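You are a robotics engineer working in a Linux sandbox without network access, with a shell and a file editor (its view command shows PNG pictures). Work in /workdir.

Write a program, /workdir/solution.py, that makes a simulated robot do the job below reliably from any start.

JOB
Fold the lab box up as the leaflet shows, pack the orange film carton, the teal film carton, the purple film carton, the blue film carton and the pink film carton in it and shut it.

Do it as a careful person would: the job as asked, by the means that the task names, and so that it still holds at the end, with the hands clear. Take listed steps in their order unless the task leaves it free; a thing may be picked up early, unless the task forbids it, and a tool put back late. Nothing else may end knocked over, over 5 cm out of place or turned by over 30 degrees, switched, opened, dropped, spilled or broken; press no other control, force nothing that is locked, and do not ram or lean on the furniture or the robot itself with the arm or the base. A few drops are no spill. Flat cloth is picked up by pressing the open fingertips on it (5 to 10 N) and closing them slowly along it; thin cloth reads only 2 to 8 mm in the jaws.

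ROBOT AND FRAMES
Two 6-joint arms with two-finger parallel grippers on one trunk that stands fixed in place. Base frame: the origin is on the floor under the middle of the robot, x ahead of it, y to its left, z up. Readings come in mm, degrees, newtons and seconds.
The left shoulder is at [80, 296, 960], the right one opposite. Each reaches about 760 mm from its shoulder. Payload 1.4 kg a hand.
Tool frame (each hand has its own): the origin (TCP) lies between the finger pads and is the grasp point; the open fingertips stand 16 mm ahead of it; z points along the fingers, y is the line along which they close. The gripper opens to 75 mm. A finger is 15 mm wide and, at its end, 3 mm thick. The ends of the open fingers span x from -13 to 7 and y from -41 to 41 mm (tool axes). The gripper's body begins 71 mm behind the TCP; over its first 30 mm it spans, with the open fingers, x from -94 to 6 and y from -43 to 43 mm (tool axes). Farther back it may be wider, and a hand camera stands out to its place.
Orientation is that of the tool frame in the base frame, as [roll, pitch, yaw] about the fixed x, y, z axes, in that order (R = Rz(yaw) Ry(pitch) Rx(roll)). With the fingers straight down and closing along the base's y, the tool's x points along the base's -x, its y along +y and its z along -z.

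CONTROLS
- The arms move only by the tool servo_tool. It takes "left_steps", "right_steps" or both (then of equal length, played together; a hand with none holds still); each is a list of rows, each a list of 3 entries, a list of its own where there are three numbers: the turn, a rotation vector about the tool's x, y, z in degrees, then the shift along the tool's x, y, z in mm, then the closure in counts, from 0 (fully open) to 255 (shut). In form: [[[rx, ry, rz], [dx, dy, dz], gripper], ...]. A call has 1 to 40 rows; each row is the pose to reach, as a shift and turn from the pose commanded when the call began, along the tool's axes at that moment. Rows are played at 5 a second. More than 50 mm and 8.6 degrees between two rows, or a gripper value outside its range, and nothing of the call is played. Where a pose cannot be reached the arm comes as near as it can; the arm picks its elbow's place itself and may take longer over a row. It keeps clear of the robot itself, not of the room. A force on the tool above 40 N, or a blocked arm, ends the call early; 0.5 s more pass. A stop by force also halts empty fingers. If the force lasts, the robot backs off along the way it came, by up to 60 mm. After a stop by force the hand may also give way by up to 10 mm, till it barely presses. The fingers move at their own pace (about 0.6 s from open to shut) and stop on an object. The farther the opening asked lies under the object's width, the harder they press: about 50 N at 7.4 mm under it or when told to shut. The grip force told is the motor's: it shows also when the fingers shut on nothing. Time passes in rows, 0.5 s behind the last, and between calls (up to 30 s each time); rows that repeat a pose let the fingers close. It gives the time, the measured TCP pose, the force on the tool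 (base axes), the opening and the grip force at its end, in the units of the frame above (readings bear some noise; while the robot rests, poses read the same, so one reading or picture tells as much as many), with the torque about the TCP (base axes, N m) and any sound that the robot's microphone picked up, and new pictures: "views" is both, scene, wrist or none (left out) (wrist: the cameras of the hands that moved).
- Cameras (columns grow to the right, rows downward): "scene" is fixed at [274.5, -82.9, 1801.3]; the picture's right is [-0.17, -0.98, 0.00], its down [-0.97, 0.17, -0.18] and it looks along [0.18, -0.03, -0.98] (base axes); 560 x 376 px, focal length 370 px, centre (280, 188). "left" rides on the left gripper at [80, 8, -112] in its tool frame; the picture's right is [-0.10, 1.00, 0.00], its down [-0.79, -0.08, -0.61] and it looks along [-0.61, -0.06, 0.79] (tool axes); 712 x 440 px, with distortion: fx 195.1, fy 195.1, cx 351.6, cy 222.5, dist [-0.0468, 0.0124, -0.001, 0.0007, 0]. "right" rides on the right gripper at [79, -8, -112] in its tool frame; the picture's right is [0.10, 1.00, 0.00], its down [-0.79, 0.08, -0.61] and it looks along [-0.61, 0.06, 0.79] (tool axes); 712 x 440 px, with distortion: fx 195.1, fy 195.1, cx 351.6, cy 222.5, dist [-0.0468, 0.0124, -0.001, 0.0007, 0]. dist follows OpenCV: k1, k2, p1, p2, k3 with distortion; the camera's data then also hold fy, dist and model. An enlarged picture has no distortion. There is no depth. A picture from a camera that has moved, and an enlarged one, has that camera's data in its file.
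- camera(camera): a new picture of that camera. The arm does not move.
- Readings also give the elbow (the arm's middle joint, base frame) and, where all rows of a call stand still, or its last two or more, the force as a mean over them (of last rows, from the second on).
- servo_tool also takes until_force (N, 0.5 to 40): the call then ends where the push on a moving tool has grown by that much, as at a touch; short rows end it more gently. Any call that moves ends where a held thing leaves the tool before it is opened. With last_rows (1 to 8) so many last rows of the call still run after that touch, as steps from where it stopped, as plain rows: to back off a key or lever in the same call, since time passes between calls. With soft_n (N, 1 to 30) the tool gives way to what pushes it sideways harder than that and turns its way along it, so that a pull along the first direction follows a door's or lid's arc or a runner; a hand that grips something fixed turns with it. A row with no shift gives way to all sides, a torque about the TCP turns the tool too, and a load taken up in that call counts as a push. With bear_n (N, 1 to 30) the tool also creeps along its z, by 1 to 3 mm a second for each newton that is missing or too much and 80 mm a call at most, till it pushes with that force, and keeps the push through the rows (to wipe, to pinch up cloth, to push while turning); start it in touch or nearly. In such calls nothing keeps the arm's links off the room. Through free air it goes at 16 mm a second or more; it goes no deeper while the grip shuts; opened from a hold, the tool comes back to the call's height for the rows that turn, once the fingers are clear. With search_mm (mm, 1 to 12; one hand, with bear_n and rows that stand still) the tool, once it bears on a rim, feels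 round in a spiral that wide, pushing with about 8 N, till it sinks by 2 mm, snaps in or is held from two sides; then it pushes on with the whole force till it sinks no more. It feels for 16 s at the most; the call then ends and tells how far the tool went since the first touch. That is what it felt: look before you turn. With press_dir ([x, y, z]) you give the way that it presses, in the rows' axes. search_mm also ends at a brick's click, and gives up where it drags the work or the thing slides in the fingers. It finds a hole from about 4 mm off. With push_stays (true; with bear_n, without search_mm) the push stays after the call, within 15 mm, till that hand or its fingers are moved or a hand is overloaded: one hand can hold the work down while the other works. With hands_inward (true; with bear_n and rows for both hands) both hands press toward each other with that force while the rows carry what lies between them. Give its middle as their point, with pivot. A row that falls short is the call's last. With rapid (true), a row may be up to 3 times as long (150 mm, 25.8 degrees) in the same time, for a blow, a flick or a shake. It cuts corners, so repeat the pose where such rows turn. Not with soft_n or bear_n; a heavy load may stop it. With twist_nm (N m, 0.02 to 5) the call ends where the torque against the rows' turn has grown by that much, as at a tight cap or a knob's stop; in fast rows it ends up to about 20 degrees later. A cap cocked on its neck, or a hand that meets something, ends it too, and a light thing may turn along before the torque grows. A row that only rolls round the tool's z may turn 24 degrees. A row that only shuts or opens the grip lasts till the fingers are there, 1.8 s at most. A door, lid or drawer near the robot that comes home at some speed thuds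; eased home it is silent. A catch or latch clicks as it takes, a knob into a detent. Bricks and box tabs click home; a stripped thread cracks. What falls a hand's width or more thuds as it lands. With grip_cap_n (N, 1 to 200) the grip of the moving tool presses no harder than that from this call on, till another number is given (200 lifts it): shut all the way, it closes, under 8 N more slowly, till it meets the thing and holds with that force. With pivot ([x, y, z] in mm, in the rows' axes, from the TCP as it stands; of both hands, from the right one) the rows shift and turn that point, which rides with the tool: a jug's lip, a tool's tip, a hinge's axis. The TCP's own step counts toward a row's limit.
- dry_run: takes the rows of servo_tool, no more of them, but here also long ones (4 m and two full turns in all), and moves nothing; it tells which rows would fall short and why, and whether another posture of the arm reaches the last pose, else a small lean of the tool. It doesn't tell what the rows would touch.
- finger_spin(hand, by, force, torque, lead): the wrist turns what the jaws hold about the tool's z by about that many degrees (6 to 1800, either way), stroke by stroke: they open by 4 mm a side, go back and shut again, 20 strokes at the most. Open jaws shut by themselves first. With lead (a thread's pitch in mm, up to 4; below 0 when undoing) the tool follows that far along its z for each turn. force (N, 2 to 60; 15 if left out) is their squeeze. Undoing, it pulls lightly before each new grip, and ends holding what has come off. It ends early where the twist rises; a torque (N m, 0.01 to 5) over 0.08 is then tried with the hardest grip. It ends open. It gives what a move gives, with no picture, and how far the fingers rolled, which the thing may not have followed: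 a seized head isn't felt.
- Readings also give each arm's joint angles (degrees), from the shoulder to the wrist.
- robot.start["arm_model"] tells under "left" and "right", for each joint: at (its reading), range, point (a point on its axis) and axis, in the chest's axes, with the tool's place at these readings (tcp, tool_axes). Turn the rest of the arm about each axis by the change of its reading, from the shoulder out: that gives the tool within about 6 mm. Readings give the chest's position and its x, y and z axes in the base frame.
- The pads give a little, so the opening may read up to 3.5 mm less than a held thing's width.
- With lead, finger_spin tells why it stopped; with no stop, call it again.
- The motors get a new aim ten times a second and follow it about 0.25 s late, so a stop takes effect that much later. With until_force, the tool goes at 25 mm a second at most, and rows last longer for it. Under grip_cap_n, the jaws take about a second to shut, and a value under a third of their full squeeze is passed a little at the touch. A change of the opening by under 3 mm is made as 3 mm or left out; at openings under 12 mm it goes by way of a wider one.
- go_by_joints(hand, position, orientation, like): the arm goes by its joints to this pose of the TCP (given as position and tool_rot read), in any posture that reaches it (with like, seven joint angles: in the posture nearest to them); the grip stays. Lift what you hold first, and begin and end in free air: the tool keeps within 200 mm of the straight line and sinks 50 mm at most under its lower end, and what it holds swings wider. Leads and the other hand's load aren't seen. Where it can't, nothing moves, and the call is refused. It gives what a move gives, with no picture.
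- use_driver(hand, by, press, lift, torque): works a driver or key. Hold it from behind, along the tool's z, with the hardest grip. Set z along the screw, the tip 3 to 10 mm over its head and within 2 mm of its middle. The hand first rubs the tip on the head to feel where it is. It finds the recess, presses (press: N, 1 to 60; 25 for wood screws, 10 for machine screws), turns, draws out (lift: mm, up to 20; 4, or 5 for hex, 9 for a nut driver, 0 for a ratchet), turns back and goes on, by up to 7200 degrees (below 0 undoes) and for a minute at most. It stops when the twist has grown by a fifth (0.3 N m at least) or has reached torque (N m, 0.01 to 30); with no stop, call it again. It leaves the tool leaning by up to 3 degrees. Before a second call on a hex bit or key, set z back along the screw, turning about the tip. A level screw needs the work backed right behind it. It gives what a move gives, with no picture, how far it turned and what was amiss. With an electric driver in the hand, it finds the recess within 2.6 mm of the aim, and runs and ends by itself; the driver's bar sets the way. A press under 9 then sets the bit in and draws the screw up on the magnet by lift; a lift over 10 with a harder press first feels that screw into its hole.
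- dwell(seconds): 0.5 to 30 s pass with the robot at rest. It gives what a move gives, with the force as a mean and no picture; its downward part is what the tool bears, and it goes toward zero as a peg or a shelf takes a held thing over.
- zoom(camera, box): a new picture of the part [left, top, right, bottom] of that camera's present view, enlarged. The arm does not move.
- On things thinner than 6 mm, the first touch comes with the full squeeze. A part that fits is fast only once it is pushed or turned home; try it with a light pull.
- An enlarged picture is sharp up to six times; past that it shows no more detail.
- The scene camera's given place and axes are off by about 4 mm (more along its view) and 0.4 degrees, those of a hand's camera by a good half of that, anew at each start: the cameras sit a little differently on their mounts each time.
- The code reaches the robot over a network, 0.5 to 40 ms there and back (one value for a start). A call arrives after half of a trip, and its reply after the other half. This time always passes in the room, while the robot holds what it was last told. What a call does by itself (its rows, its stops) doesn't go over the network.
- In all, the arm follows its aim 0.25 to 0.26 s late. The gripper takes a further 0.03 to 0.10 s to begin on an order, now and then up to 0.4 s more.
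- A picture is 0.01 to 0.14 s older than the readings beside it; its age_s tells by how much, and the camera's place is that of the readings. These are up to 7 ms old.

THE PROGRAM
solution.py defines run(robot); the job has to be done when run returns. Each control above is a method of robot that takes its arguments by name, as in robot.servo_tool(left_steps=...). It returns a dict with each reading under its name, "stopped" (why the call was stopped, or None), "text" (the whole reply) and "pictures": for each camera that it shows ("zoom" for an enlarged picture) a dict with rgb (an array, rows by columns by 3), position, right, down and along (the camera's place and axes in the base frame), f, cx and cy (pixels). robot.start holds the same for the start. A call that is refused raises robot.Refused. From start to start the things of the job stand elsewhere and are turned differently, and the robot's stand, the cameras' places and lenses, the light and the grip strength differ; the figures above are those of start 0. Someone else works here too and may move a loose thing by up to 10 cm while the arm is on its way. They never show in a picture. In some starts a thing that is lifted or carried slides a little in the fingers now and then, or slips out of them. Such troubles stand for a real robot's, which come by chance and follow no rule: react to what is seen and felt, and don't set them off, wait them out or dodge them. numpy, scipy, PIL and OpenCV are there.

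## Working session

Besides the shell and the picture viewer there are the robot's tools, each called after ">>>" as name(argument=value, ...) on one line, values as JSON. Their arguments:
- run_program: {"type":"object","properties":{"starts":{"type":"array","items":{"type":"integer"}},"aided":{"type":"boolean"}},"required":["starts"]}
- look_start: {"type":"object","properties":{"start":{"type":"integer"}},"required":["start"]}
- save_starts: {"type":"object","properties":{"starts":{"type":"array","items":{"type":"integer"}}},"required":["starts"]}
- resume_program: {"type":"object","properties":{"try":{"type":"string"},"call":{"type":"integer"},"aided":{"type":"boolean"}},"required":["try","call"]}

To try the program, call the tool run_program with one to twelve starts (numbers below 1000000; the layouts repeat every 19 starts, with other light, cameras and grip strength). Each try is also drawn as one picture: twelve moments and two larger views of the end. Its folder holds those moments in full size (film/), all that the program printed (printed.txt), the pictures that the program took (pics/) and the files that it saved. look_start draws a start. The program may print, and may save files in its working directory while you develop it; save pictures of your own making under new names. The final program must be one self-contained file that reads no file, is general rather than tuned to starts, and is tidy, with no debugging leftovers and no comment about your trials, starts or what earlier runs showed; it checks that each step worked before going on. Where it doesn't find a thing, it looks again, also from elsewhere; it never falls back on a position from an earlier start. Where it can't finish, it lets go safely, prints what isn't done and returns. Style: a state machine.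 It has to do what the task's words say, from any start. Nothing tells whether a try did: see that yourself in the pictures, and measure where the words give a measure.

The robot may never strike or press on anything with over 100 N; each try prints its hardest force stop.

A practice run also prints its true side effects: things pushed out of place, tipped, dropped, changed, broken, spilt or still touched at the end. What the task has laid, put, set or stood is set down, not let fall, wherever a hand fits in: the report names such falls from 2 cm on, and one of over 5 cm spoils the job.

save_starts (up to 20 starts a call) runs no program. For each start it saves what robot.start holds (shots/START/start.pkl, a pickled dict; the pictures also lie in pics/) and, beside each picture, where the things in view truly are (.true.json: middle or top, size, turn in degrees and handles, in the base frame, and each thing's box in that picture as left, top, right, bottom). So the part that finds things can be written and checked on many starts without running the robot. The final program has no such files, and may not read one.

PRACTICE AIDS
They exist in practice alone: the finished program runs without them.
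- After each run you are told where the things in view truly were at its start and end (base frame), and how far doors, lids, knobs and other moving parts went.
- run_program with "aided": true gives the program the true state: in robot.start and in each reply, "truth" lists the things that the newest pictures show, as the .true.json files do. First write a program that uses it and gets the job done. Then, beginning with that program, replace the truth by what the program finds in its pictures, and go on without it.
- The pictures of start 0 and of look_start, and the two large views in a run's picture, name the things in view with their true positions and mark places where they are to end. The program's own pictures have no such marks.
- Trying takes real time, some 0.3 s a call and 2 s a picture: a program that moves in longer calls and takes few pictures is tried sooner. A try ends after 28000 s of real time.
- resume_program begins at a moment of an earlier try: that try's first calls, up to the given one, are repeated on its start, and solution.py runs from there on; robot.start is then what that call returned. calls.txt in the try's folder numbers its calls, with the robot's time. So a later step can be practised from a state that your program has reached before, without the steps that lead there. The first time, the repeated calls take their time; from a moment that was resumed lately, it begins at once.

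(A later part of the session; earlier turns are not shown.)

```bash
cd /workdir; cat > src/a_geom.py <<'EOF'
import numpy as np
import cv2
from scipy.spatial.transform import Rotation

HANDS = ("left", "right")
SIDE = {"left": 1, "right": -1}


# ---------------------------------------------------------------- poses and arm kinematics

def rot(axis, degrees):
    c, s = np.cos(np.radians(degrees)), np.sin(np.radians(degrees))
    return np.array({"x": [[1, 0, 0], [0, c, -s], [0, s, c]],
                     "y": [[c, 0, s], [0, 1, 0], [-s, 0, c]],
                     "z": [[c, -s, 0], [s, c, 0], [0, 0, 1]]}[axis], float)


def pose(rotation=np.eye(3), position=(0, 0, 0)):
    T = np.eye(4)
    T[:3, :3], T[:3, 3] = rotation, position
    return T


def shift(x, y, z):
    return pose(position=(x, y, z))


def inverse(T):
    return pose(T[:3, :3].T, -T[:3, :3].T @ T[:3, 3])


def apply(T, points):
    return np.asarray(points, float) @ T[:3, :3].T + T[:3, 3]


def turn_of(rotation):
    """Rotation vector in degrees."""
    return Rotation.from_matrix(rotation).as_rotvec(degrees=True)


def turned(vector):
    return cv2.Rodrigues(np.radians(np.asarray(vector, float)))[0]


def blend(A, B, s):
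    rotation = A[:3, :3] @ turned(s * turn_of(A[:3, :3].T @ B[:3, :3]))
    return pose(rotation, (1 - s) * A[:3, 3] + s * B[:3, 3])


def unit(v):
    v = np.asarray(v, float)
    return v / np.linalg.norm(v, axis=-1, keepdims=True)


def wrap(degrees, period=360):
    return (degrees + period / 2) % period - period / 2


def yaw_of(T):
    return np.degrees(np.arctan2(T[1, 0], T[0, 0]))


DOWN = np.diag([-1.0, 1.0, -1.0])
SHOULDER, UPPER_ARM, FOREARM, ELBOW_SET, WRIST, HAND, FINGER_SET = 20, 264, 245, 60, 74.2, 166.1, 44
JOINT_RANGE = np.array([[-148, 173], [-88, 118], [2, 175], [-88, 88], [2, 178], [-118, 118]], float)


def arm_base(hand):
    return np.array([60.0, 300.0 * SIDE[hand], 960.0])


def chain(hand, q):
    """The tool's pose, and a point and the axis of each joint."""
    s = SIDE[hand]
    links = [("z", -s, q[0], (SHOULDER, 0, 0)), ("y", 1, q[1], (0, 0, UPPER_ARM)),
             ("y", 1, q[2], (-ELBOW_SET, 0, FOREARM)), ("y", 1, q[3], (0, 0, WRIST)),
             ("x", -s, q[4] - 90, (0, 0, 0)), ("z", -s, q[5], (FINGER_SET, 0, HAND))]
    R, p, points, axes = np.eye(3), arm_base(hand), [], []
    for axis, sign, angle, link in links:
        points.append(p)
        axes.append(sign * R[:, "xyz".index(axis)])
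        R = R @ rot(axis, sign * angle)
        p = p + R @ link
    return pose(R, p), np.array(points), np.array(axes)


def forward(hand, q):
    return chain(hand, q)[0]


def jacobian(hand, q):
    """Tool shift (mm) and turn (degrees) for each degree of each joint."""
    T, points, axes = chain(hand, q)
    return np.vstack([np.radians(np.cross(axes, T[:3, 3] - points)).T, axes.T])


def joints_for(hand, T):
    """Joint angles for a tool pose, and the margin in degrees to the nearest limit."""
    s = SIDE[hand]
    wrist = apply(T, (-FINGER_SET, 0, -HAND)) - arm_base(hand)
    heading = np.degrees(np.arctan2(wrist[1], wrist[0]))
    M = rot("z", -heading) @ T[:3, :3]
    pitch = np.arctan2(M[0, 2], M[2, 2])
    lean = np.degrees(-np.arcsin(np.clip(M[1, 2], -1, 1)))
    roll = np.degrees(np.arctan2(M[1, 0], M[1, 1]))
    out = np.hypot(wrist[0], wrist[1]) - SHOULDER - WRIST * np.sin(pitch)
    up = wrist[2] - WRIST * np.cos(pitch)
    fore = np.hypot(FOREARM, ELBOW_SET)
    cosine = (out ** 2 + up ** 2 - UPPER_ARM ** 2 - fore ** 2) / (2 * UPPER_ARM * fore)
    bend = np.arccos(np.clip(cosine, -1, 1))
    q2 = np.arctan2(out, up) - np.arctan2(fore * np.sin(bend), UPPER_ARM + fore * np.cos(bend))
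    q3 = bend + np.arctan2(ELBOW_SET, FOREARM)
    q = np.array([-s * heading, np.degrees(q2), np.degrees(q3), wrap(np.degrees(pitch - q2 - q3)),
                  90 - s * lean, -s * roll])
    stretch = np.degrees(bend) - 12 - 200 * max(cosine - 1, 0)
    return q, min((q - JOINT_RANGE[:, 0]).min(), (JOINT_RANGE[:, 1] - q).min(), stretch)
EOF
cat > tools/pnp0.py <<'EOF'
import sys,pickle
sys.path.insert(0,'src')
from a_geom import *
from scipy.optimize import least_squares
np.set_printoptions(precision=1,suppress=True,linewidth=200)
half=[(26.7,176.8),(29.4,179.8),(59.6,179.8),(62.7,176.8),(75.3,176.8),(78.3,125),(82.7,124.7),(85,124.7),(85,132.5),(117,132.5),(127.1,113),(127.1,73.4),(129.2,73.2),(129.2,-73.2),(127.1,-73.4),(127.1,-108.6),(117,-128.1),(85,-128.1),(81,-124.5),(77.4,-124.5),(77.4,-131),(85,-132.5),(91.2,-136.7),(101,-147),(108.7,-159),(116.4,-174.8),(116.4,-244.5),(77.6,-260.2),(77.4,-267.6),(71.4,-267.8),(59.8,-306.7)]
out=np.array(half+[(-x,y) for x,y in half[::-1]])
loops=[out]+[np.array([(26.5,67.5),(63,67.5),(63,72.2),(26.5,72.2)])+[dx,0] for dx in (0,-89.5)]
P=[];N=[]
for L in loops:
    for a,b in zip(L,np.roll(L,-1,0)):
        l=np.linalg.norm(b-a)
        if l<7: continue
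        n=int(l/4);t=(b-a)/l
        for k in range(n): P.append(a+(b-a)*(k+1)/(n+1));N.append([-t[1],t[0]])
P=np.c_[P,np.zeros(len(P))];N=np.c_[N,np.zeros(len(N))]
def campose(p): return pose(Rotation.from_matrix(np.c_[p['right'],p['down'],p['along']]).as_matrix(),p['position'])
def proj(p,X):
    x=X[:,0]/X[:,2];y=X[:,1]/X[:,2]
    k1,k2,p1,p2,k3=p.get('dist',[0]*5);r=x*x+y*y;g=1+k1*r+k2*r*r
    return np.c_[(x*g+2*p1*x*y+p2*(r+2*x*x))*p['f']+p['cx']-.5,(y*g+p1*(r+2*y*y)+2*p2*x*y)*p['f']+p['cy']-.5]
def fit(p,C):
    im=p['rgb'].astype('f4');ch=(im[...,0]-im[...,2])/(im.sum(-1)+30); lum=im.mean(-1)
    for rng in (30,20,12,6,3,3):
        X=P.copy();X[:,2]=np.where(((C[:3,3]-P)*N).sum(1)>0,0,3)
        I=inverse(C);Xc=apply(I,X);u=proj(p,Xc);t=unit(proj(p,apply(I,X+np.cross(N,[0,0,.5])))-u);n=np.c_[-t[:,1],t[:,0]];n*=np.sign(((proj(p,apply(I,X+.5*N))-u)*n).sum(1))[:,None]
        ok=(Xc[:,2]>20)&(u[:,0]>3)&(u[:,0]<708)&(u[:,1]>3)&(u[:,1]<436)&~((u[:,1]>190)&(abs(u[:,0]-350)<60+(u[:,1]-190))&((abs(u[:,0]-350)>40)|(u[:,1]>285)))
        s=np.arange(-rng-2,rng+2.1,.5);U=(u[:,None]+s[None,:,None]*n[:,None]).astype('f4')
        v=cv2.remap(ch if rng>4 else im[...,0]-im[...,2]*.8,U[...,0],U[...,1],cv2.INTER_LINEAR,borderMode=cv2.BORDER_REPLICATE)
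        g=v[:,:-4]-v[:,4:];k=np.clip(g.argmax(1),1,g.shape[1]-2);i=np.arange(len(k));a,b,c=g[i,k-1],g[i,k],g[i,k+1]
        d=s[2:-2][k]+.5*np.clip(.5*(a-c)/(a-2*b+c-1e-9),-1,1);ok&=b>(0.03 if rng>4 else 8)
        tg=u+d[:,None]*n
        f=lambda x:((proj(p,apply(inverse(C@pose(turned(x[:3]),x[3:])),X[ok]))-tg[ok])*n[ok]).sum(1)
        o=least_squares(f,np.zeros(6),loss='cauchy',f_scale=max(.4,rng/8));C=C@pose(turned(o.x[:3]),o.x[3:])
    return C,ok.sum(),np.median(abs(o.fun))
if __name__=='__main__':
  D=[]
  for s in (1,20,5):
    log,Z,st=pickle.load(open(f'runs/003_start{s}/log.pkl','rb'))
    bx=[t for t in st['truth'] if t['name']=='lab box'][0]
    B=pose(rot('z',bx['yaw']-180),bx['centre'][:2]+[740])
    for c,r in log:
        for h,p in r['pictures'].items():
            C0=campose(p);C,n,e=fit(p,inverse(B)@C0);C=B@C
            T=pose(Rotation.from_euler('xyz',r[h+'_tool_rot'],degrees=True).as_matrix(),r[h+'_position'])
            Tt=C@inverse(C0)@T
            q=joints_for(h,T)[0];qt=joints_for(h,Tt)[0]
            print(s,h[0],n,round(e,2),'dp',Tt[:3,3]-T[:3,3],'dr',turn_of(Tt[:3,:3]@T[:3,:3].T),'q',q.round(),'dq',qt-q)
            D.append((s,h,q,Tt,n,e,r[h+'_contact_force'],r[h+'_wrist_torque']))
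  pickle.dump(D,open('view/D.pkl','wb'))
EOF
python3 tools/pnp0.py
```

```text
1 l 352 0.13 dp [ 2.1  2.4 -2.6] dr [ 0.7 -0.6 -2.9] q [43. 48. 43. 87. 89. 32.] dq [ 0.1  0.4 -0.2 -0.1  0.9 -2.8]
1 l 299 0.16 dp [ 1.5  3.6 -2.3] dr [ 0.9 -0.4 -3. ] q [43. 48. 62. 69. 90. 33.] dq [ 0.1  0.4 -0.3  0.2  1.  -2.8]
1 l 235 0.17 dp [ 1.7  4.2 -1.5] dr [ 0.9 -0.4 -3. ] q [43. 51. 70. 58. 90. 33.] dq [ 0.1  0.3 -0.3  0.3  0.9 -2.9]
1 l 182 0.11 dp [ 3.1  2.  -1.9] dr [ 0.6 -0.9 -2.9] q [39. 74. 18. 83. 90. 30.] dq [ 0.1  1.6 -2.9  0.9  0.8 -2.8]
1 l 180 0.15 dp [ 1.1  4.4 -1.7] dr [ 0.6 -0.6 -2.9] q [28. 56. 58. 67. 90. 19.] dq [ 0.  -0.4  1.  -0.9  0.8 -2.8]
1 l 147 0.16 dp [ 6.3  2.7 -1.3] dr [ 0.5 -0.4 -2.8] q [ 42.  36.  93.  52.  90. -27.] dq [-0.3  0.6 -0.6  0.   0.7 -3.1]
1 l 170 0.14 dp [-2.7  1.5 -0.3] dr [ 0.6 -0.2 -3.1] q [ 32.  29. 104.  47.  90.  82.] dq [ 0.4 -0.1  0.1  0.1  0.7 -2.7]
1 l 164 0.13 dp [-3.7 -0.2 -0.1] dr [ 0.3 -0.4 -3.2] q [ 29.  24. 113.  44.  90. 109.] dq [ 0.4 -0.3  0.4 -0.3  0.5 -2.7]
1 l 302 0.11 dp [ 2.3  5.4 -3.1] dr [ 0.7 -2.  -2.5] q [ 28.  30. 107.  31.  62.  22.] dq [-0.2  0.   0.   0.   1.  -3.3]
1 l 185 0.13 dp [ 3.4  1.8 -0.3] dr [ 0.8  0.8 -2.2] q [ 48.  56.  61.  81. 112.  42.] dq [-0.1  0.9 -1.2  0.5  0.7 -2.4]
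1 l 191 0.12 dp [-0.7  4.4 -2. ] dr [ 2.5 -0.3 -2.7] q [ 48.  35.  98.  24. 108.  34.] dq [ 0.3  0.3  0.   0.3  0.9 -3.1]
1 l 267 0.18 dp [ 4.3  2.1 -3. ] dr [ 0.3 -0.9 -3. ] q [40. 70. 30. 86. 86. 30.] dq [ 0.1  1.2 -2.   0.4  1.1 -2.8]
1 l 323 0.13 dp [ 0.7  3.7 -2.8] dr [ 1.5 -0.5 -2.8] q [49. 27. 85. 60. 96. 39.] dq [ 0.2  0.3  0.2 -0.   1.  -2.7]
1 r 332 0.14 dp [-0.4 -1.5 -4.6] dr [-0.9  0.2  4.1] q [37. 37. 64. 79. 90. 46.] dq [ 0.4  1.  -0.6  0.3  0.6 -3.7]
1 r 260 0.12 dp [-1.2 -1.5 -4.2] dr [-1.   0.2  4.1] q [37. 39. 77. 63. 90. 46.] dq [ 0.5  1.1 -0.8  0.5  0.6 -3.6]
1 r 185 0.12 dp [-0.4 -2.3 -3.9] dr [-0.9  0.2  4. ] q [37. 44. 84. 52. 90. 47.] dq [ 0.3  1.1 -1.1  0.7  0.6 -3.7]
1 r 188 0.12 dp [-2.1 -1.3 -4.6] dr [-0.8  0.2  4. ] q [29. 61. 42. 76. 90. 39.] dq [ 0.4  0.8 -0.6  0.3  0.5 -3.6]
1 r 197 0.13 dp [-2.3 -0.3 -4.1] dr [-0.6  0.7  4. ] q [19. 48. 72. 62. 90. 29.] dq [ 0.6  1.  -0.7  0.5  0.4 -3.4]
1 r 158 0.09 dp [ 3.1 -1.9 -4. ] dr [-0.6  0.4  3.8] q [ 35.  33.  96.  52.  90. -14.] dq [ 0.1  1.1 -0.7  0.3  0.4 -3.8]
1 r 209 0.15 dp [-3.6  1.8 -4.4] dr [-0.6  0.4  4.3] q [ 26.  23. 111.  47.  90.  95.] dq [ 0.7  1.1 -0.5  0.   0.5 -3.5]
1 r 148 0.12 dp [-3.7  3.4 -4.1] dr [-0.5  0.3  4.4] q [ 25.  18. 118.  45.  90. 117.] dq [ 0.8  1.1 -0.5 -0.1  0.4 -3.6]
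1 r 215 0.11 dp [-0.4  0.5 -5.8] dr [-1.2 -1.6  3.3] q [ 22.  23. 115.  27.  64.  30.] dq [ 0.8  0.9 -0.6  0.   1.  -3.2]
1 r 249 0.15 dp [ 1.1 -1.9 -2.1] dr [-0.4  1.8  3.4] q [ 42.  54.  63.  84. 110.  49.] dq [ 0.1  1.  -0.9  0.3  0.3 -3.6]
1 r 187 0.13 dp [-0.1 -2.4 -5.5] dr [-2.9  0.8  3.5] q [ 41.  32.  98.  29. 111.  41.] dq [ 0.2  1.4 -1.1  0.8  0.4 -3.9]
1 r 206 0.11 dp [-0.5 -0.8 -4.9] dr [-0.1 -0.1  4.1] q [31. 67. 35. 87. 83. 35.] dq [ 0.5  1.5 -1.9  0.8  0.7 -3.6]
1 r 298 0.11 dp [-0.5 -1.7 -5.1] dr [-1.4  0.4  3.9] q [42. 29. 79. 68. 94. 45.] dq [ 0.4  1.2 -0.6  0.4  0.6 -3.6]
20 l 343 0.13 dp [ 1.9 -1.1 -2.8] dr [-0.1 -1.1 -2.6] q [43. 48. 44. 87. 89. 33.] dq [ 0.4 -0.4  1.2 -1.7  0.6 -2.3]
20 l 301 0.14 dp [-0.6  1.3 -2.4] dr [ 0.4 -0.5 -2.6] q [43. 48. 62. 69. 90. 33.] dq [ 0.4 -0.1  0.7 -0.6  0.7 -2.3]
20 l 242 0.13 dp [-0.   2.3 -1.6] dr [ 0.5 -0.5 -2.7] q [43. 51. 69. 59. 90. 33.] dq [ 0.2 -0.1  0.4 -0.4  0.6 -2.4]
20 l 181 0.09 dp [ 6.8 -4.8 -1.4] dr [-1.1 -2.5 -2.4] q [39. 74. 20. 83. 90. 30.] dq [ 0.3 -2.5  5.2 -5.2  0.6 -2.2]
20 l 182 0.17 dp [-0.5  2.2 -2.1] dr [ 0.1 -0.6 -2.5] q [29. 56. 58. 67. 90. 20.] dq [ 0.2 -0.7  1.8 -1.5  0.4 -2.4]
20 l 144 0.15 dp [ 3.7  3.3 -1.3] dr [ 0.1 -0.1 -2.4] q [ 42.  36.  95.  51.  90. -27.] dq [-0.4  0.1  0.2 -0.3  0.2 -2.8]
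20 l 162 0.13 dp [-2.1 -0.8 -1.3] dr [ 0.4 -0.8 -2.8] q [ 33.  29. 105.  46.  90.  82.] dq [ 0.7 -0.1  0.4 -0.7  0.8 -2.1]
20 l 166 0.13 dp [-1.6 -2.4 -0.4] dr [ 0.3 -0.8 -2.9] q [ 30.  23. 113.  44.  90. 109.] dq [ 0.7 -0.   0.1 -0.6  0.6 -2.2]
20 l 283 0.11 dp [ 0.8  3.3 -2.2] dr [ 0.3 -1.9 -1.9] q [ 29.  30. 108.  30.  63.  23.] dq [ 0.  -0.4  0.7 -0.8  0.7 -2.4]
20 l 182 0.14 dp [ 2.1 -0.4 -1.9] dr [ 0.1  0.5 -2. ] q [ 49.  55.  63.  81. 112.  43.] dq [ 0.1  0.5 -0.4 -0.4  0.3 -2. ]
20 l 197 0.12 dp [-2.2  2.2 -2.6] dr [ 2.  -0.5 -2.6] q [ 48.  34.  99.  24. 109.  35.] dq [ 0.5  0.1  0.5 -0.4  0.7 -2.7]
20 l 257 0.16 dp [ 7.8 -3.9 -4.5] dr [-0.9 -2.6 -2.5] q [40. 71. 29. 86. 86. 31.] dq [ 0.3 -0.4  1.2 -3.2  1.1 -2.1]
20 l 321 0.12 dp [-1.4  1.9 -3.5] dr [ 1.  -0.6 -2.6] q [49. 28. 84. 61. 96. 39.] dq [ 0.5 -0.1  0.9 -0.7  0.8 -2.2]
20 r 331 0.13 dp [0.6 0.6 1.3] dr [-1.  -0.3  4.3] q [37. 37. 64. 78. 90. 46.] dq [ 0.7  1.4 -2.7  1.7  1.  -3.6]
20 r 265 0.13 dp [ 0.4 -0.4  1.4] dr [-1.2 -0.1  4.2] q [37. 39. 78. 63. 90. 47.] dq [ 0.6  1.2 -2.3  1.8  1.  -3.6]
20 r 186 0.1 dp [ 0.6 -0.9  1.9] dr [-1.2 -0.1  4.1] q [37. 44. 85. 51. 90. 47.] dq [ 0.5  0.8 -2.   1.8  1.  -3.6]
20 r 193 0.11 dp [-0.5  1.2  1.4] dr [-0.9 -0.3  4.2] q [29. 61. 42. 76. 90. 39.] dq [ 0.7  1.5 -3.3  2.   0.9 -3.5]
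20 r 199 0.12 dp [-0.9  1.3  1.1] dr [-0.8  0.3  4.1] q [19. 47. 73. 62. 90. 29.] dq [ 0.8  0.7 -1.5  1.3  0.7 -3.3]
20 r 160 0.1 dp [1.9 0.1 1.9] dr [-0.4  0.1  4. ] q [ 35.  33.  96.  53.  90. -14.] dq [ 0.4  0.3 -0.9  0.9  0.4 -3.6]
20 r 208 0.14 dp [-0.8  2.2  1.2] dr [-1.1  0.3  4.5] q [ 26.  23. 111.  47.  90.  95.] dq [ 0.8  1.1 -2.1  1.8  1.  -3.6]
20 r 153 0.1 dp [-1.3  2.5  1.9] dr [-1.   0.4  4.8] q [ 24.  18. 118.  45.  90. 117.] dq [ 0.7  0.9 -1.9  1.8  0.9 -4.1]
20 r 214 0.11 dp [-0.  -0.3  0.4] dr [-1.4 -2.1  3.2] q [ 22.  24. 115.  26.  64.  30.] dq [ 0.8 -0.2 -0.7  0.9  1.4 -3.1]
20 r 256 0.14 dp [2.4 3.1 1.9] dr [-0.4  1.6  3.8] q [ 42.  54.  63.  84. 110.  49.] dq [ 0.6  1.8 -3.3  1.8  0.5 -3.5]
20 r 187 0.11 dp [-2.3 -0.  -0.4] dr [-3.2  0.3  3.6] q [ 41.  32.  99.  28. 110.  41.] dq [ 0.9  0.9 -1.4  1.6  1.1 -3.6]
20 r 207 0.12 dp [ 3.6  1.6 -0.1] dr [-0.2 -1.   4.3] q [31. 66. 36. 86. 83. 35.] dq [ 0.7  3.  -6.1  2.8  1.2 -3.5]
20 r 293 0.09 dp [-0.8  0.2  0.5] dr [-1.7  0.   4.2] q [42. 29. 79. 68. 94. 44.] dq [ 0.8  1.2 -2.   1.6  1.  -3.5]
5 l 341 0.17 dp [ 1.7 -1.6 -4.2] dr [ 0.8 -0.8  0.3] q [34. 22. 87. 71. 90. 29.] dq [ 0.5  0.4  0.2 -0.8  1.1  0.9]
5 l 277 0.2 dp [ 2.2 -1.2 -3.7] dr [ 0.9 -0.7  0.2] q [34. 26. 98. 55. 90. 29.] dq [ 0.4  0.7 -0.2 -0.5  1.2  0.7]
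5 l 214 0.19 dp [ 2.3 -0.6 -3.3] dr [ 0.9 -0.7  0.3] q [ 34.  32. 104.  43.  90.  29.] dq [ 0.4  0.7 -0.4 -0.3  1.1  0.6]
5 l 190 0.15 dp [ 1.2 -2.5 -3.5] dr [ 0.9 -0.6  0.2] q [28. 47. 68. 63. 90. 24.] dq [ 0.6  0.6 -0.3 -0.4  1.1  0.8]
5 l 164 0.13 dp [ 0.2 -1.4 -3.6] dr [ 0.8 -0.7  0.4] q [15. 43. 80. 59. 90. 12.] dq [ 0.5 -0.   0.8 -1.2  1.   0.9]
5 l 193 0.11 dp [-0.7 -0.8 -3. ] dr [ 0.6 -0.4  0.5] q [ 29.  23. 111.  47.  90. -34.] dq [ 0.5  0.3  0.4 -0.8  0.7  1. ]
5 l 181 0.15 dp [ 2.2 -0.1 -3.2] dr [ 1.  -0.2  0.1] q [ 17.  18. 118.  45.  90.  72.] dq [ 0.5  0.7 -0.4 -0.3  1.1  0.6]
5 l 157 0.1 dp [ 0.9  1.4 -2.8] dr [ 0.8 -0.4  0. ] q [ 13.  13. 124.  44.  90.  98.] dq [ 0.2  0.2  0.3 -0.7  0.8  0.2]
5 l 258 0.13 dp [ 2.  -1.  -2.7] dr [ 1.  -0.4  0.6] q [ 13.  21. 119.  35.  61.  11.] dq [ 0.5  0.2  0.1 -0.9  1.1  1.1]
5 l 171 0.16 dp [ 4.1 -0.5 -4.4] dr [ 0.5 -1.1  0.3] q [ 38.  38.  91.  68. 114.  37.] dq [ 0.   0.8 -0.3 -0.8  0.9  0.6]
5 l 179 0.13 dp [ 1.  -1.5 -2. ] dr [ 0.9 -0.6  0.4] q [ 36.  20. 117.  18. 106.  29.] dq [ 0.6  0.7 -0.4 -0.1  1.4  0.6]
5 l 276 0.2 dp [ 2.3 -2.4 -5.2] dr [ 1.  -1.1 -0. ] q [27. 60. 51. 86. 83. 22.] dq [ 0.5  0.5 -0.2 -1.   1.2  0.9]
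5 l 341 0.15 dp [ 1.9 -1.  -4.6] dr [ 0.9 -0.7  0.4] q [34. 24. 85. 72. 89. 29.] dq [ 0.4  0.5  0.2 -0.8  1.1  0.8]
5 r 356 0.15 dp [ 8.3 -8.9 -6.4] dr [-1.6  1.4 -1.8] q [49. 48. 43. 87. 89. 51.] dq [-1.6  2.4 -2.7  2.5  0.   0.2]
5 r 277 0.18 dp [  8.3 -10.2  -6.3] dr [-1.8  1.6 -1.9] q [49. 49. 61. 70. 90. 52.] dq [-1.7  2.3 -2.4  2.5  0.   0.2]
5 r 221 0.19 dp [  8.5 -10.3  -5.4] dr [-1.8  1.7 -1.8] q [49. 51. 69. 59. 89. 52.] dq [-1.7  2.3 -2.7  2.9 -0.1  0. ]
5 r 186 0.14 dp [  1.3 -12.2  -8. ] dr [-1.7  2.1 -1.8] q [42. 75. 18. 84. 90. 46.] dq [-1.2  3.1 -4.1  3.7 -0.1  0.6]
5 r 179 0.19 dp [ 5.2 -7.4 -4.5] dr [-1.1  1.8 -2. ] q [32. 49. 71. 62. 90. 37.] dq [-1.3  2.6 -3.3  2.9 -0.1  0.7]
5 r 138 0.14 dp [ 7.  -6.1 -5.6] dr [-1.6  1.3 -2.1] q [49. 38. 89. 54. 90. -6.] dq [-1.5  2.5 -2.5  2.1  0.1  0.6]
5 r 148 0.12 dp [  3.2 -11.9  -5.8] dr [-1.3  1.8 -1.7] q [ 42.  27. 107.  47.  90. 105.] dq [-1.8  1.1 -0.2  1.3 -0.2 -0.1]
5 r 149 0.14 dp [  2.  -11.5  -6.1] dr [-1.3  1.7 -1.6] q [ 41.  24. 111.  46.  90. 117.] dq [-1.7  1.  -0.   1.1 -0.1 -0.1]
5 r 219 0.17 dp [ 8.2 -7.6 -6.2] dr [-1.7  2.4 -1.7] q [ 40.  29. 108.  28.  64.  30.] dq [-1.7  2.5 -2.6  3.  -0.1  0. ]
5 r 235 0.18 dp [11.5 -9.  -3.1] dr [-1.4  0.3 -2.1] q [ 57.  59.  52.  87. 109.  47.] dq [-2.   2.2 -2.8  2.1  0.4  0.3]
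5 r 201 0.13 dp [  9.3 -10.5  -7.9] dr [-1.4  1.7 -1.4] q [ 57.  36.  93.  28. 110.  40.] dq [-1.9  1.7 -1.5  1.8 -0.8 -0.3]
5 r 211 0.11 dp [  3.2 -13.2 -12.8] dr [-3.3  2.4 -1.9] q [48. 70. 28. 84. 86. 35.] dq [ -1.3   8.7 -13.9   9.1   0.4   0.6]
5 r 302 0.14 dp [ 8.5 -9.4 -7.6] dr [-2.   1.4 -1.7] q [59. 29. 81. 60. 97. 45.] dq [-1.8  1.7 -0.9  1.6 -0.2 -0.1]
```

```bash
cd /workdir; cat > tools/errfit.py <<'EOF'
import sys,pickle
sys.path.insert(0,'src')
from a_geom import *
from scipy.optimize import least_squares
np.set_printoptions(precision=2,suppress=True,linewidth=200)
D=pickle.load(open('view/D.pkl','rb'))
def grav(h,q):
    T,p,a=chain(h,q)
    ms=[(1,1.4,(p[1]+p[2])/2),(2,1.0,(p[2]+p[3])/2),(3,.45,(p[3]+p[4])/2),(4,.35,p[4]),(5,.7,apply(T,(-35,0,-95)))]
    return np.array([sum(np.cross(c-p[j],[0,0,-9.81*m])@a[j] for k,m,c in ms if k>=j)/1000 for j in range(6)])
for useg,useb in ((0,0),(1,0),(1,1)):
 for s in (1,20,5):
    d=[x for x in D if x[0]==s]
    G=[grav(x[1],x[2]) for x in d]
    TAU=[jacobian(x[1],x[2]).T@np.r_[np.array(x[6])*57.3/1000,x[7]] for x in d]
    def res(P):
        Bx=shift(350,0,740)@pose(rot('z',P[2]),[P[0],P[1],0])@shift(-350,0,-740);o=[]
        for (_,h,q,Tt,n,e,F,M),g,tau in zip(d,G,TAU):
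            Q=P[3:27] if h=='left' else P[27:]
            T=forward(h,q+Q[:6]+useg*Q[12:18]*g+useb*Q[18:24]*np.tanh(tau/[.3,.3,.3,.05,.03,.03]))@pose(turned(Q[6:9]),Q[9:12]);U=Bx@Tt
            o.append(np.r_[T[:3,3]-U[:3,3],3*turn_of(T[:3,:3]@U[:3,:3].T)])
        sg=np.r_[[2]*6,[.25]*3,[2.5]*3,[.3]*3,[1]*3,[.3]*6]
        return np.r_[np.concatenate(o)/.3,P[:3]/.3,P[3:]/np.r_[sg,sg]]
    o=least_squares(res,np.zeros(51));r=o.fun[:6*len(d)].reshape(-1,6)*.3
    print(s,useg,useb,'rms',r.std(0),'box',o.x[:3])
    if useb:
        for Q in (o.x[3:27],o.x[27:]): print('   off',Q[:6],'cam',Q[6:12],'g',Q[12:18],'bl',Q[18:])
print(np.array(TAU))
EOF
python3 tools/errfit.py
```

```text
1 0 0 rms [0.91 0.55 0.58 0.68 0.7  0.59] box [-2.1  -0.54 -0.  ]
20 0 0 rms [1.63 1.17 0.7  1.33 1.64 0.72] box [-3.57  0.51  0.13]
5 0 0 rms [1.39 0.99 1.28 0.92 0.7  0.55] box [-1.61  0.06 -0.53]
1 1 0 rms [0.83 0.61 0.46 0.53 0.67 0.58] box [-1.59 -0.39  0.01]
20 1 0 rms [1.54 1.21 0.82 1.16 1.56 0.71] box [-2.77  0.35  0.1 ]
5 1 0 rms [1.18 1.04 1.25 0.83 0.61 0.54] box [-1.61 -0.23 -0.55]
1 1 1 rms [0.68 0.51 0.46 0.49 0.6  0.5 ] box [-1.48 -0.29  0.01]
   off [ 0.28  0.41 -0.45 -1.05  0.6  -2.64] cam [-0.4   0.19  0.02  1.32  2.38 -2.86] g [-0.   -0.01  0.18  0.2   0.27 -0.24] bl [ 0.02  0.06 -0.13 -0.06  0.   -0.11]
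   off [ 0.53  0.75 -1.05  0.49  0.48 -3.55] cam [ 0.17  0.17 -0.05  1.08 -0.7   2.87] g [-0.   -0.02  0.09  0.52  0.32  0.11] bl [-0.12  0.02 -0.06 -0.05  0.   -0.04]
20 1 1 rms [1.25 0.98 0.71 0.98 1.31 0.56] box [-2.46  0.08  0.22]
   off [ 0.25  0.2   0.84 -2.21  0.51 -2.11] cam [-0.17  0.11  0.03  2.86  0.26 -3.59] g [ 0.   -0.03  0.13 -0.2   0.46 -2.16] bl [ 0.04 -0.07  0.02 -0.49  0.01 -0.18]
   off [ 0.59  0.56 -0.77  0.34  0.54 -3.83] cam [ 0.3  -0.2  -0.07  0.39  1.54 -2.83] g [-0.   -0.01  0.06  0.73  0.77 -0.8 ] bl [-0.03 -0.06  0.02 -0.18  0.08 -0.07]
5 1 1 rms [1.06 0.93 1.03 0.77 0.68 0.38] box [-1.47 -0.56 -0.62]
   off [ 0.4   0.18 -0.81 -0.46  0.86  0.11] cam [-0.1  -0.19  0.01 -1.46 -1.84  1.23] g [ 0.   -0.    0.23  0.35  0.45 -0.22] bl [ 0.14 -0.01 -0.01 -0.06  0.1  -0.07]
   off [-0.98  1.08 -2.19  2.25  0.01  1.44] cam [ 0.01  0.1   0.04 -4.2  -2.68  2.05] g [ 0.    0.04  0.17  0.75 -0.08  1.72] bl [ 0.06  0.38 -0.49  0.44 -0.11 -0.1 ]
[[ 0.08  0.78  1.93  1.26  0.08 -0.16]
 [ 0.16 -0.67 -0.54 -0.   -0.15 -0.01]
 [-0.1  -0.61 -0.49 -0.05  0.01 -0.05]
 [ 0.2   0.66  1.88  1.56 -0.07 -0.09]
 [-0.13 -0.5  -1.74 -1.41 -0.04  0.05]
 [-0.21 -0.37 -1.45 -1.    0.12 -0.12]
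 [ 0.38 -0.24 -1.01 -0.68 -0.25  0.08]
 [ 0.18 -0.14 -0.86 -0.62 -0.1   0.08]
 [ 0.27  0.47  1.62  0.96  0.07 -0.05]
 [-0.65  0.48  1.62  1.15  0.1  -0.2 ]
 [ 0.16 -0.42 -1.69 -1.08 -0.02  0.12]
 [ 0.48  1.14  2.02  1.6   0.11 -0.12]
 [-0.42 -0.25 -1.28 -1.05  0.09  0.02]
 [ 0.33  0.99  1.88  1.7   0.02 -0.33]
 [-0.73 -1.01 -1.51 -1.    0.12  0.11]
 [-0.11 -0.56 -0.36 -0.02 -0.07 -0.03]
 [ 0.29  0.18  0.31  0.39 -0.09 -0.06]
 [-0.44 -0.67 -2.11 -1.77  0.05  0.21]
 [-0.44 -0.23 -1.56 -1.33  0.17 -0.05]
 [-0.24 -0.   -1.25 -1.03  0.1   0.14]
 [ 0.12 -0.42 -1.4  -0.92 -0.15  0.1 ]
 [ 0.59  0.3   1.38  0.95 -0.15 -0.02]
 [ 0.12  0.68  1.23  0.97 -0.2  -0.12]
 [ 0.41 -0.13 -1.42 -1.12 -0.17  0.2 ]
 [ 0.65  1.02  1.51  1.52 -0.09 -0.12]
 [ 0.33 -0.22 -1.08 -0.94 -0.17  0.07]]
```

```bash
cd /workdir; cat > src/e2.py <<'EOF'
import pickle
def reading(r,h): return pose(Rotation.from_euler('xyz',r[h+'_tool_rot'],degrees=True).as_matrix(),r[h+'_position'])
def run(robot):
    cmd={};L=[]
    for h in HANDS:
        T=pose(DOWN,[330,220*SIDE[h],860])
        r=robot.go_by_joints(hand=h,position=T[:3,3].tolist(),orientation=[180,0,180]);cmd[h]=T
    print(r['text'][-300:])
    q0={h:joints_for(h,cmd[h])[0] for h in HANDS}
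    def go(qs,n=1,hold=0,tag=''):
        a={}
        for h in HANDS:
            T=forward(h,qs[h]);rows=[inverse(cmd[h])@blend(cmd[h],T,(k+1)/n) for k in range(n)];rows+=[rows[-1]]*hold
            a[h+'_steps']=[[turn_of(D[:3,:3]).tolist(),D[:3,3].tolist(),255] for D in rows];cmd[h]=T
        r=robot.servo_tool(**a);L.append((tag,dict(qs),r))
    for d in list(np.arange(0,3.1,.2))+list(np.arange(3,-3.1,-.2))+list(np.arange(-3,0.1,.2)):
        go({h:q0[h]+d*np.array([1,1,-1,1.5,1.5,1.5]) for h in HANDS},tag='ramp')
    rng=np.random.default_rng(0)
    for k in range(40):
        d=rng.uniform(-3,3,6)
        go({h:q0[h]+d for h in HANDS},n=[3,10][k%2],tag='rand')
        if k%4<2: go({h:q0[h]+d for h in HANDS},n=5,tag='hold')
    pickle.dump(L,open('log.pkl','wb'))
EOF
cat src/a_geom.py src/e2.py > solution.py
cat > tools/plot.py <<'EOF'
import numpy as np,cv2
COL=[(200,0,0),(0,0,220),(0,150,0),(150,0,150),(0,140,200),(90,90,90),(180,180,0)]
def panel(series,title='',w=420,h=280,line=True):
    im=np.full((h,w,3),255,'u1')
    X=np.concatenate([s[0] for s in series]);Y=np.concatenate([s[1] for s in series])
    x0,x1,y0,y1=X.min(),X.max()+1e-9,Y.min(),Y.max()+1e-9
    f=lambda x,y:(int(40+(x-x0)/(x1-x0)*(w-50)),int(h-20-(y-y0)/(y1-y0)*(h-40)))
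    for lo,hi,ax in((x0,x1,0),(y0,y1,1)):
        st=10**np.floor(np.log10((hi-lo)/4));st*=1 if (hi-lo)/st<9 else 2 if (hi-lo)/st<18 else 5
        for v in np.arange(np.ceil(lo/st),hi/st)*st:
            a,b=(f(v,y0),f(v,y1)) if ax==0 else (f(x0,v),f(x1,v))
            cv2.line(im,a,b,(220,220,220));cv2.putText(im,'%g'%round(v,4),(a[0]-8,h-5) if ax==0 else (2,a[1]+3),0,.35,(0,0,0))
    for k,(x,y) in enumerate(series):
        p=[f(a,b) for a,b in zip(x,y)]
        for a in p: cv2.circle(im,a,2,COL[k%7],-1)
        if line: cv2.polylines(im,[np.array(p)],False,COL[k%7])
    cv2.putText(im,title,(45,13),0,.45,(0,0,0));return im
def grid(ps,cols,out):
    ps=list(ps)
    while len(ps)%cols: ps.append(ps[0]*0+255)
    cv2.imwrite(out,np.vstack([np.hstack(ps[i:i+cols]) for i in range(0,len(ps),cols)]))
EOF
```

```text
(no output)
```

>>> run_program(starts=[0,16])

```text
start 0: the program ran to its end; ended at 155 s after 125 calls; force stops 0; side effects: none; picture: runs/004_start0/film.png
truly, at the start (base frame, mm): lab box middle [394.0, 88.0, 741.0], turned 159.0 degrees; orange film carton middle [564.0, 309.0, 754.0], turned -103.0 degrees; lab box inside top [393.0, 86.0, 743.0], turned 159.0 degrees; teal film carton middle [630.0, 189.0, 754.0], turned -91.0 degrees; purple film carton middle [604.0, 58.0, 754.0], turned 5.0 degrees; blue film carton middle [562.0, -58.0, 758.0], turned 20.0 degrees; pink film carton middle [727.0, -179.0, 758.0], turned 44.0 degrees; lab box right front ear middle [333.0, 222.0, 741.0], turned to -0.0 degrees (shut 90.0, open 0.0); lab box right side middle [296.0, 126.0, 741.0], turned to -0.0 degrees (shut 90.0, open 0.0); lab box front wall middle [431.0, 182.0, 741.0], turned to -0.0 degrees (shut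 90.0, open 0.0); lab box wall top middle [441.0, 207.0, 741.0], turned to -0.0 degrees (shut 90.0, open 0.0); lab box inner wall middle [450.0, 233.0, 741.0], turned to 0.0 degrees (shut 90.0, open 0.0); lab box right back ear middle [259.0, 33.0, 741.0], turned to 0.0 degrees (shut 90.0, open 0.0); lab box left front ear middle [530.0, 145.0, 741.0], turned to -0.0 degrees (shut 90.0, open 0.0); lab box back wall middle [357.0, -6.0, 741.0], turned to -0.0 degrees (shut 90.0, open 0.0); lab box left side middle [492.0, 50.0, 741.0], turned to -0.0 degrees (shut 90.0, open 0.0)
truly, at the end (base frame, mm): lab box middle [394.0, 88.0, 741.0], turned 159.0 degrees; orange film carton middle [564.0, 309.0, 754.0], turned -103.0 degrees; lab box inside top [393.0, 86.0, 743.0], turned 159.0 degrees; teal film carton middle [630.0, 189.0, 754.0], turned -91.0 degrees; purple film carton middle [604.0, 58.0, 754.0], turned 5.0 degrees; blue film carton middle [562.0, -58.0, 758.0], turned 20.0 degrees; pink film carton middle [727.0, -179.0, 758.0], turned 44.0 degrees; lab box right front ear middle [333.0, 222.0, 741.0], turned to -0.0 degrees (shut 90.0, open 0.0); lab box lid flap middle [290.0, -180.0, 741.0], turned to 0.0 degrees (shut 90.0, open 0.0); lab box front wall middle [431.0, 182.0, 741.0], turned to -0.0 degrees (shut 90.0, open 0.0); lab box wall top middle [441.0, 207.0, 741.0], turned to -0.0 degrees (shut 90.0, open 0.0); lab box right side middle [296.0, 126.0, 741.0], turned to -0.0 degrees (shut 90.0, open 0.0); lab box inner wall middle [450.0, 233.0, 741.0], turned to 0.0 degrees (shut 90.0, open 0.0); lab box left lid wing middle [410.0, -132.0, 741.0], turned to 0.0 degrees (shut 90.0, open 0.0); lab box lid middle [323.0, -95.0, 741.0], turned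 to -0.0 degrees (shut 90.0, open 0.0); lab box right lid wing middle [233.0, -63.0, 741.0], turned to 0.0 degrees (shut 90.0, open 0.0)
truly, parts that move: lab box right front ear turns from 90 (shut) to 0 (open) degrees: -0 at the start, -0 to -0 on the way, -0 at the end; lab box right side turns from 90 (shut) to 0 (open) degrees: -0 at the start, -0 to -0 on the way, -0 at the end; lab box front wall turns from 90 (shut) to 0 (open) degrees: -0 at the start, -0 to -0 on the way, -0 at the end; lab box wall top turns from 90 (shut) to 0 (open) degrees: -0 at the start, -0 to -0 on the way, -0 at the end; lab box inner wall turns from 90 (shut) to 0 (open) degrees: 0 at the start, 0 to 0 on the way, 0 at the end; lab box right back ear turns from 90 (shut) to 0 (open) degrees: 0 at the start, 0 to 0 on the way, 0 at the end; lab box left front ear turns from 90 (shut) to 0 (open) degrees: -0 at the start, -0 to -0 on the way, -0 at the end; lab box back wall turns from 90 (shut) to 0 (open) degrees: -0 at the start, -0 to -0 on the way, -0 at the end
rce: [3.4, 1.0, -0.7]
right_wrist_torque: [0.0, 0.06, 0.02]
right_opening: 75.0
right_grip_force: 0.1
right_joint angles: [14.4, 18.2, 0.0, 112.6, 51.4, 89.7, 11.9]
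right_elbow: [158.9, -274.0, 1211.1]
chest position: [0.1, -0.1, 959.9]
chest axes: [[1.0, 0.0, 0.0], [0.0, 1.0, 0.0], [0.0, 0.0, 1.0]]

start 16: the program ran to its end; ended at 157 s after 125 calls; force stops 0; side effects: none; picture: runs/004_start16/film.png
truly, at the start (base frame, mm): lab box middle [308.0, 1.0, 741.0], turned -161.0 degrees; orange film carton middle [442.0, 168.0, 754.0], turned -90.0 degrees; lab box inside top [309.0, -1.0, 743.0], turned -161.0 degrees; teal film carton middle [546.0, 31.0, 754.0], turned -67.0 degrees; purple film carton middle [549.0, -65.0, 754.0], turned 73.0 degrees; blue film carton middle [540.0, -246.0, 758.0], turned 4.0 degrees; pink film carton middle [543.0, -338.0, 758.0], turned 111.0 degrees; lab box front wall middle [275.0, 96.0, 741.0], turned to -0.0 degrees (shut 90.0, open 0.0); lab box wall top middle [266.0, 121.0, 741.0], turned to -0.0 degrees (shut 90.0, open 0.0); lab box left front ear middle [374.0, 132.0, 741.0], turned to -0.0 degrees (shut 90.0, open 0.0); lab box inner wall middle [257.0, 147.0, 741.0], turned to 0.0 degrees (shut 90.0, open 0.0); lab box left side middle [408.0, 35.0, 741.0], turned to -0.0 degrees (shut 90.0, open 0.0); lab box right front ear middle [175.0, 62.0, 741.0], turned to -0.0 degrees (shut 90.0, open 0.0); lab box right side middle [209.0, -34.0, 741.0], turned to -0.0 degrees (shut 90.0, open 0.0); lab box back wall middle [342.0, -95.0, 741.0], turned to -0.0 degrees (shut 90.0, open 0.0); lab box left back ear middle [441.0, -59.0, 741.0], turned to 0.0 degrees (shut 90.0, open 0.0)
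truly, at the end (base frame, mm): lab box middle [308.0, 1.0, 741.0], turned -161.0 degrees; orange film carton middle [442.0, 168.0, 754.0], turned -90.0 degrees; lab box inside top [309.0, -1.0, 743.0], turned -161.0 degrees; teal film carton middle [546.0, 31.0, 754.0], turned -67.0 degrees; purple film carton middle [549.0, -65.0, 754.0], turned 73.0 degrees; blue film carton middle [540.0, -246.0, 758.0], turned 4.0 degrees; pink film carton middle [543.0, -338.0, 758.0], turned 111.0 degrees; lab box right lid wing middle [284.0, -219.0, 741.0], turned to 0.0 degrees (shut 90.0, open 0.0); lab box lid middle [373.0, -185.0, 741.0], turned to 0.0 degrees (shut 90.0, open 0.0); lab box lid flap middle [403.0, -271.0, 741.0], turned to 0.0 degrees (shut 90.0, open 0.0); lab box left front ear middle [374.0, 132.0, 741.0], turned to -0.0 degrees (shut 90.0, open 0.0); lab box inner wall middle [257.0, 147.0, 741.0], turned to 0.0 degrees (shut 90.0, open 0.0); lab box wall top middle [266.0, 121.0, 741.0], turned to -0.0 degrees (shut 90.0, open 0.0); lab box back wall middle [342.0, -95.0, 741.0], turned to -0.0 degrees (shut 90.0, open 0.0); lab box right back ear middle [242.0, -129.0, 741.0], turned to 0.0 degrees (shut 90.0, open 0.0); lab box front wall middle [275.0, 96.0, 741.0], turned to -0.0 degrees (shut 90.0, open 0.0)
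truly, parts that move: lab box front wall turns from 90 (shut) to 0 (open) degrees: -0 at the start, -0 to -0 on the way, -0 at the end; lab box wall top turns from 90 (shut) to 0 (open) degrees: -0 at the start, -0 to -0 on the way, -0 at the end; lab box left front ear turns from 90 (shut) to 0 (open) degrees: -0 at the start, -0 to -0 on the way, -0 at the end; lab box inner wall turns from 90 (shut) to 0 (open) degrees: 0 at the start, 0 to 0 on the way, 0 at the end; lab box left side turns from 90 (shut) to 0 (open) degrees: -0 at the start, -0 to -0 on the way, -0 at the end; lab box right front ear turns from 90 (shut) to 0 (open) degrees: -0 at the start, -0 to -0 on the way, -0 at the end; lab box right side turns from 90 (shut) to 0 (open) degrees: -0 at the start, -0 to -0 on the way, -0 at the end; lab box back wall turns from 90 (shut) to 0 (open) degrees: -0 at the start, -0 to -0 on the way, -0 at the end
e: [4.7, 1.4, -0.3]
right_wrist_torque: [0.01, 0.08, 0.04]
right_opening: 75.0
right_grip_force: 0.0
right_joint angles: [14.3, 18.7, 0.0, 112.3, 51.2, 89.7, 11.9]
right_elbow: [162.2, -273.8, 1210.0]
chest position: [-0.1, -0.1, 959.9]
chest axes: [[1.0, 0.0, 0.0], [0.0, 1.0, 0.0], [0.0, 0.0, 1.0]]
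```

```bash
cd /workdir; cat > tools/fr.py <<'EOF'
import sys,pickle,glob
sys.path[:0]=['src','tools']
from a_geom import *
from plot import *
np.set_printoptions(precision=2,suppress=True,linewidth=200)
def reading(r,h): return pose(Rotation.from_euler('xyz',r[h+'_tool_rot'],degrees=True).as_matrix(),r[h+'_position'])
def qm(r,h):
    q=np.delete(r[h+'_joint angles'],2);T=forward(h,q);U=reading(r,h);J=jacobian(h,q)
    e=np.r_[U[:3,3]-T[:3,3],turn_of(U[:3,:3]@T[:3,:3].T)];W=np.array([1/.15]*3+[1/.035]*3)
    return q+np.linalg.lstsq(np.vstack([J*W[:,None],np.eye(6)/.035]),np.r_[e*W,np.zeros(6)],rcond=None)[0]
S=[]
for f in sorted(glob.glob('runs/004*/log.pkl')):
    L=pickle.load(open(f,'rb'))
    for h in HANDS:
        S.append((np.array([t for t,_,_ in L]),np.array([q[h] for _,q,_ in L]),np.array([qm(r,h) for _,_,r in L])))
ps=[panel([(c[t=='ramp',j]-c[0,j],(m-c)[t=='ramp',j]) for t,c,m in S],f'ramp err j{j+1}') for j in range(6)]
ps+=[panel([((c[1:]-m[:-1])[t[1:]=='rand',j],(m-c)[1:][t[1:]=='rand',j]) for t,c,m in S],f'err vs asked j{j+1}',line=False) for j in range(6)]
grid(ps,3,'view/a.png')
for t,c,m in S: print(np.abs(np.diff(m,axis=0)[t[1:]=='hold']).mean(0))
EOF
python3 tools/fr.py
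```

```text
[0.02 0.02 0.03 0.07 0.09 0.11]
[0.02 0.02 0.04 0.08 0.09 0.1 ]
[0.03 0.02 0.02 0.07 0.1  0.11]
[0.03 0.04 0.04 0.08 0.07 0.11]
```

View /workdir/view/a.png

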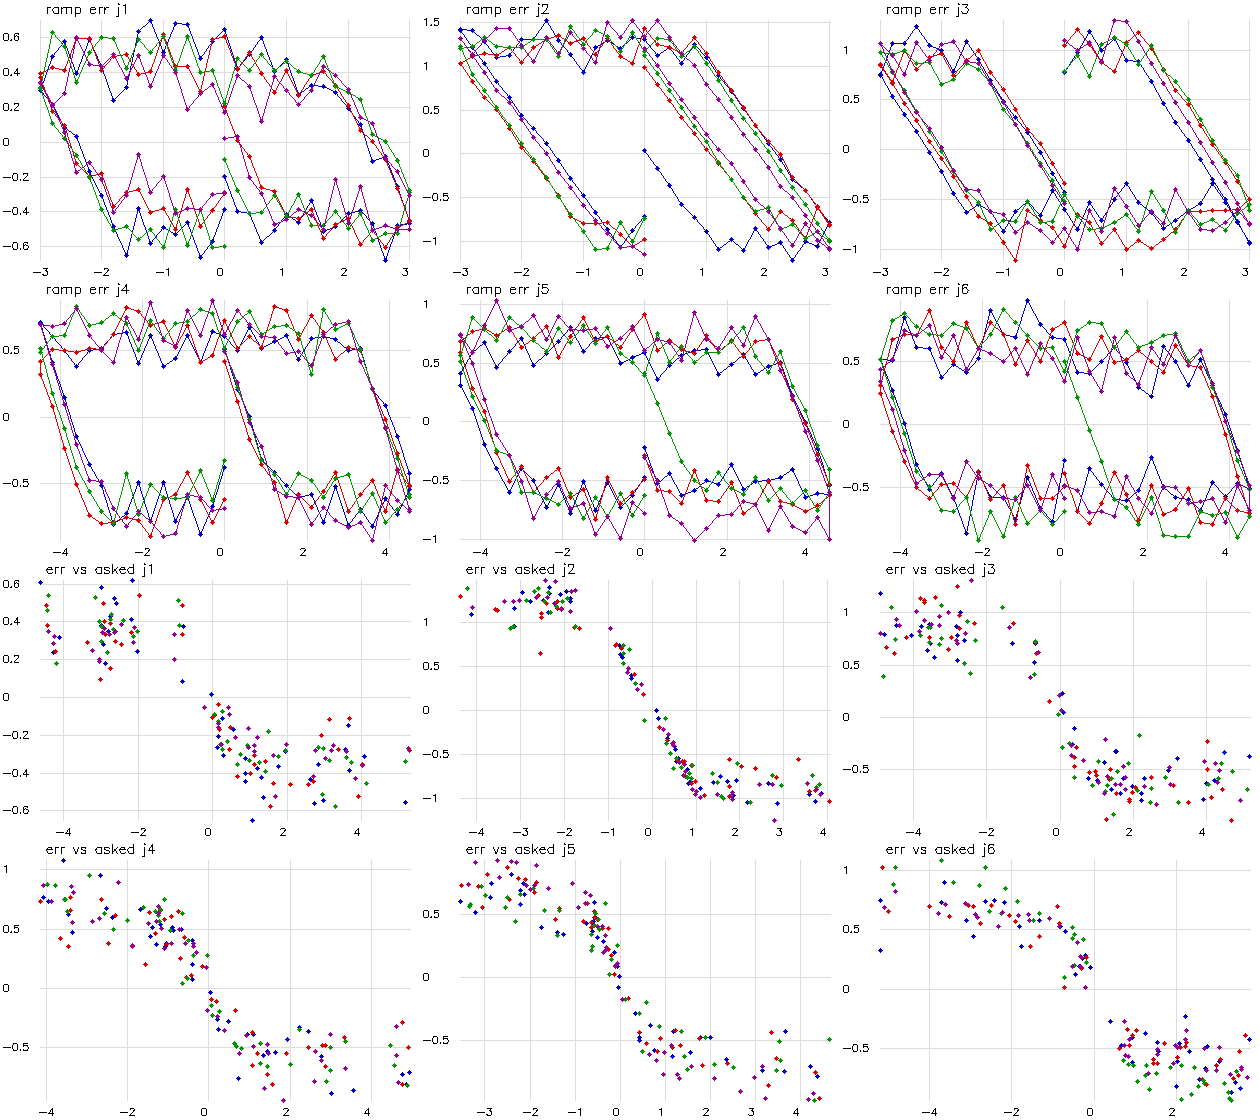

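```bash
cd /workdir; cat >> tools/fr.py <<'EOF'
for f in sorted(glob.glob('runs/004*/log.pkl')):
    L=pickle.load(open(f,'rb'))
    for h in HANDS[:1]:
        E=np.array([np.radians(qm(r,h)-q[h]) for _,q,r in L]);W=np.array([np.r_[r[h+'_contact_force'],r[h+'_wrist_torque']] for _,q,r in L])
        A=np.linalg.lstsq(np.c_[E,np.ones(len(E))],W,rcond=None)[0]
        print(A, (np.c_[E,np.ones(len(E))]@A-W).std(0))
        J=jacobian(h,L[0][1][h]);J[:3]*=57.3/1000
        print(A[:6]@J)
EOF
python3 tools/fr.py | tail -26
```

```text
[[ -19.07  -90.98    8.02   -0.71    0.55   -0.54]
 [ 107.3   -24.99  -69.63    0.04   -0.17   -0.19]
 [-143.47   38.36  -71.59   -0.19   -0.26   -0.29]
 [ -23.37    7.69    3.22    1.03    3.01    0.01]
 [   2.7     2.34    6.55    3.25   -1.01    0.17]
 [   5.26   -3.94    3.2     0.08    0.2     3.16]
 [   0.22   -0.04   -0.01    0.      0.     -0.  ]] [0.78 0.55 0.52 0.02 0.02 0.03]
[[ 26.63  -2.14  -2.52  -0.26 -16.33   3.46]
 [ -1.64   7.03 -26.18 -29.59   1.21   0.91]
 [  1.4   33.27  65.14  32.34   0.95  -1.97]
 [ -0.22   4.78  11.22   9.2    0.5   -0.33]
 [ -1.01  -2.1   -2.1   -0.39   3.82   0.06]
 [ -2.52  -1.22  -2.51  -1.1   -0.42   3.34]]
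[[ -11.94  -81.26    7.6    -0.61    0.38    0.56]
 [ 106.91  -24.18  -64.11   -0.03   -0.06    0.16]
 [-144.6    51.13  -70.04    0.34    0.16   -0.21]
 [ -23.21    0.01   22.6     1.07    3.51   -0.4 ]
 [ -10.12   12.89    1.55    4.     -0.92   -0.45]
 [  14.21   -9.58   -7.47   -0.09    0.11    3.96]
 [  -0.01   -0.07    0.04   -0.      0.     -0.  ]] [0.77 0.56 0.48 0.02 0.02 0.02]
[[ 22.34  -2.62  -4.17  -1.5  -14.34   4.14]
 [ -2.18   5.74 -26.9  -29.13   1.17   1.22]
 [ -2.03  33.82  66.89  33.96   3.35  -2.46]
 [  2.26   0.01   7.45  10.04  -1.03  -0.4 ]
 [ -2.22   0.99   4.39   3.29   5.75  -1.02]
 [ -2.51   0.42  -4.23  -4.11  -1.     4.38]]
```

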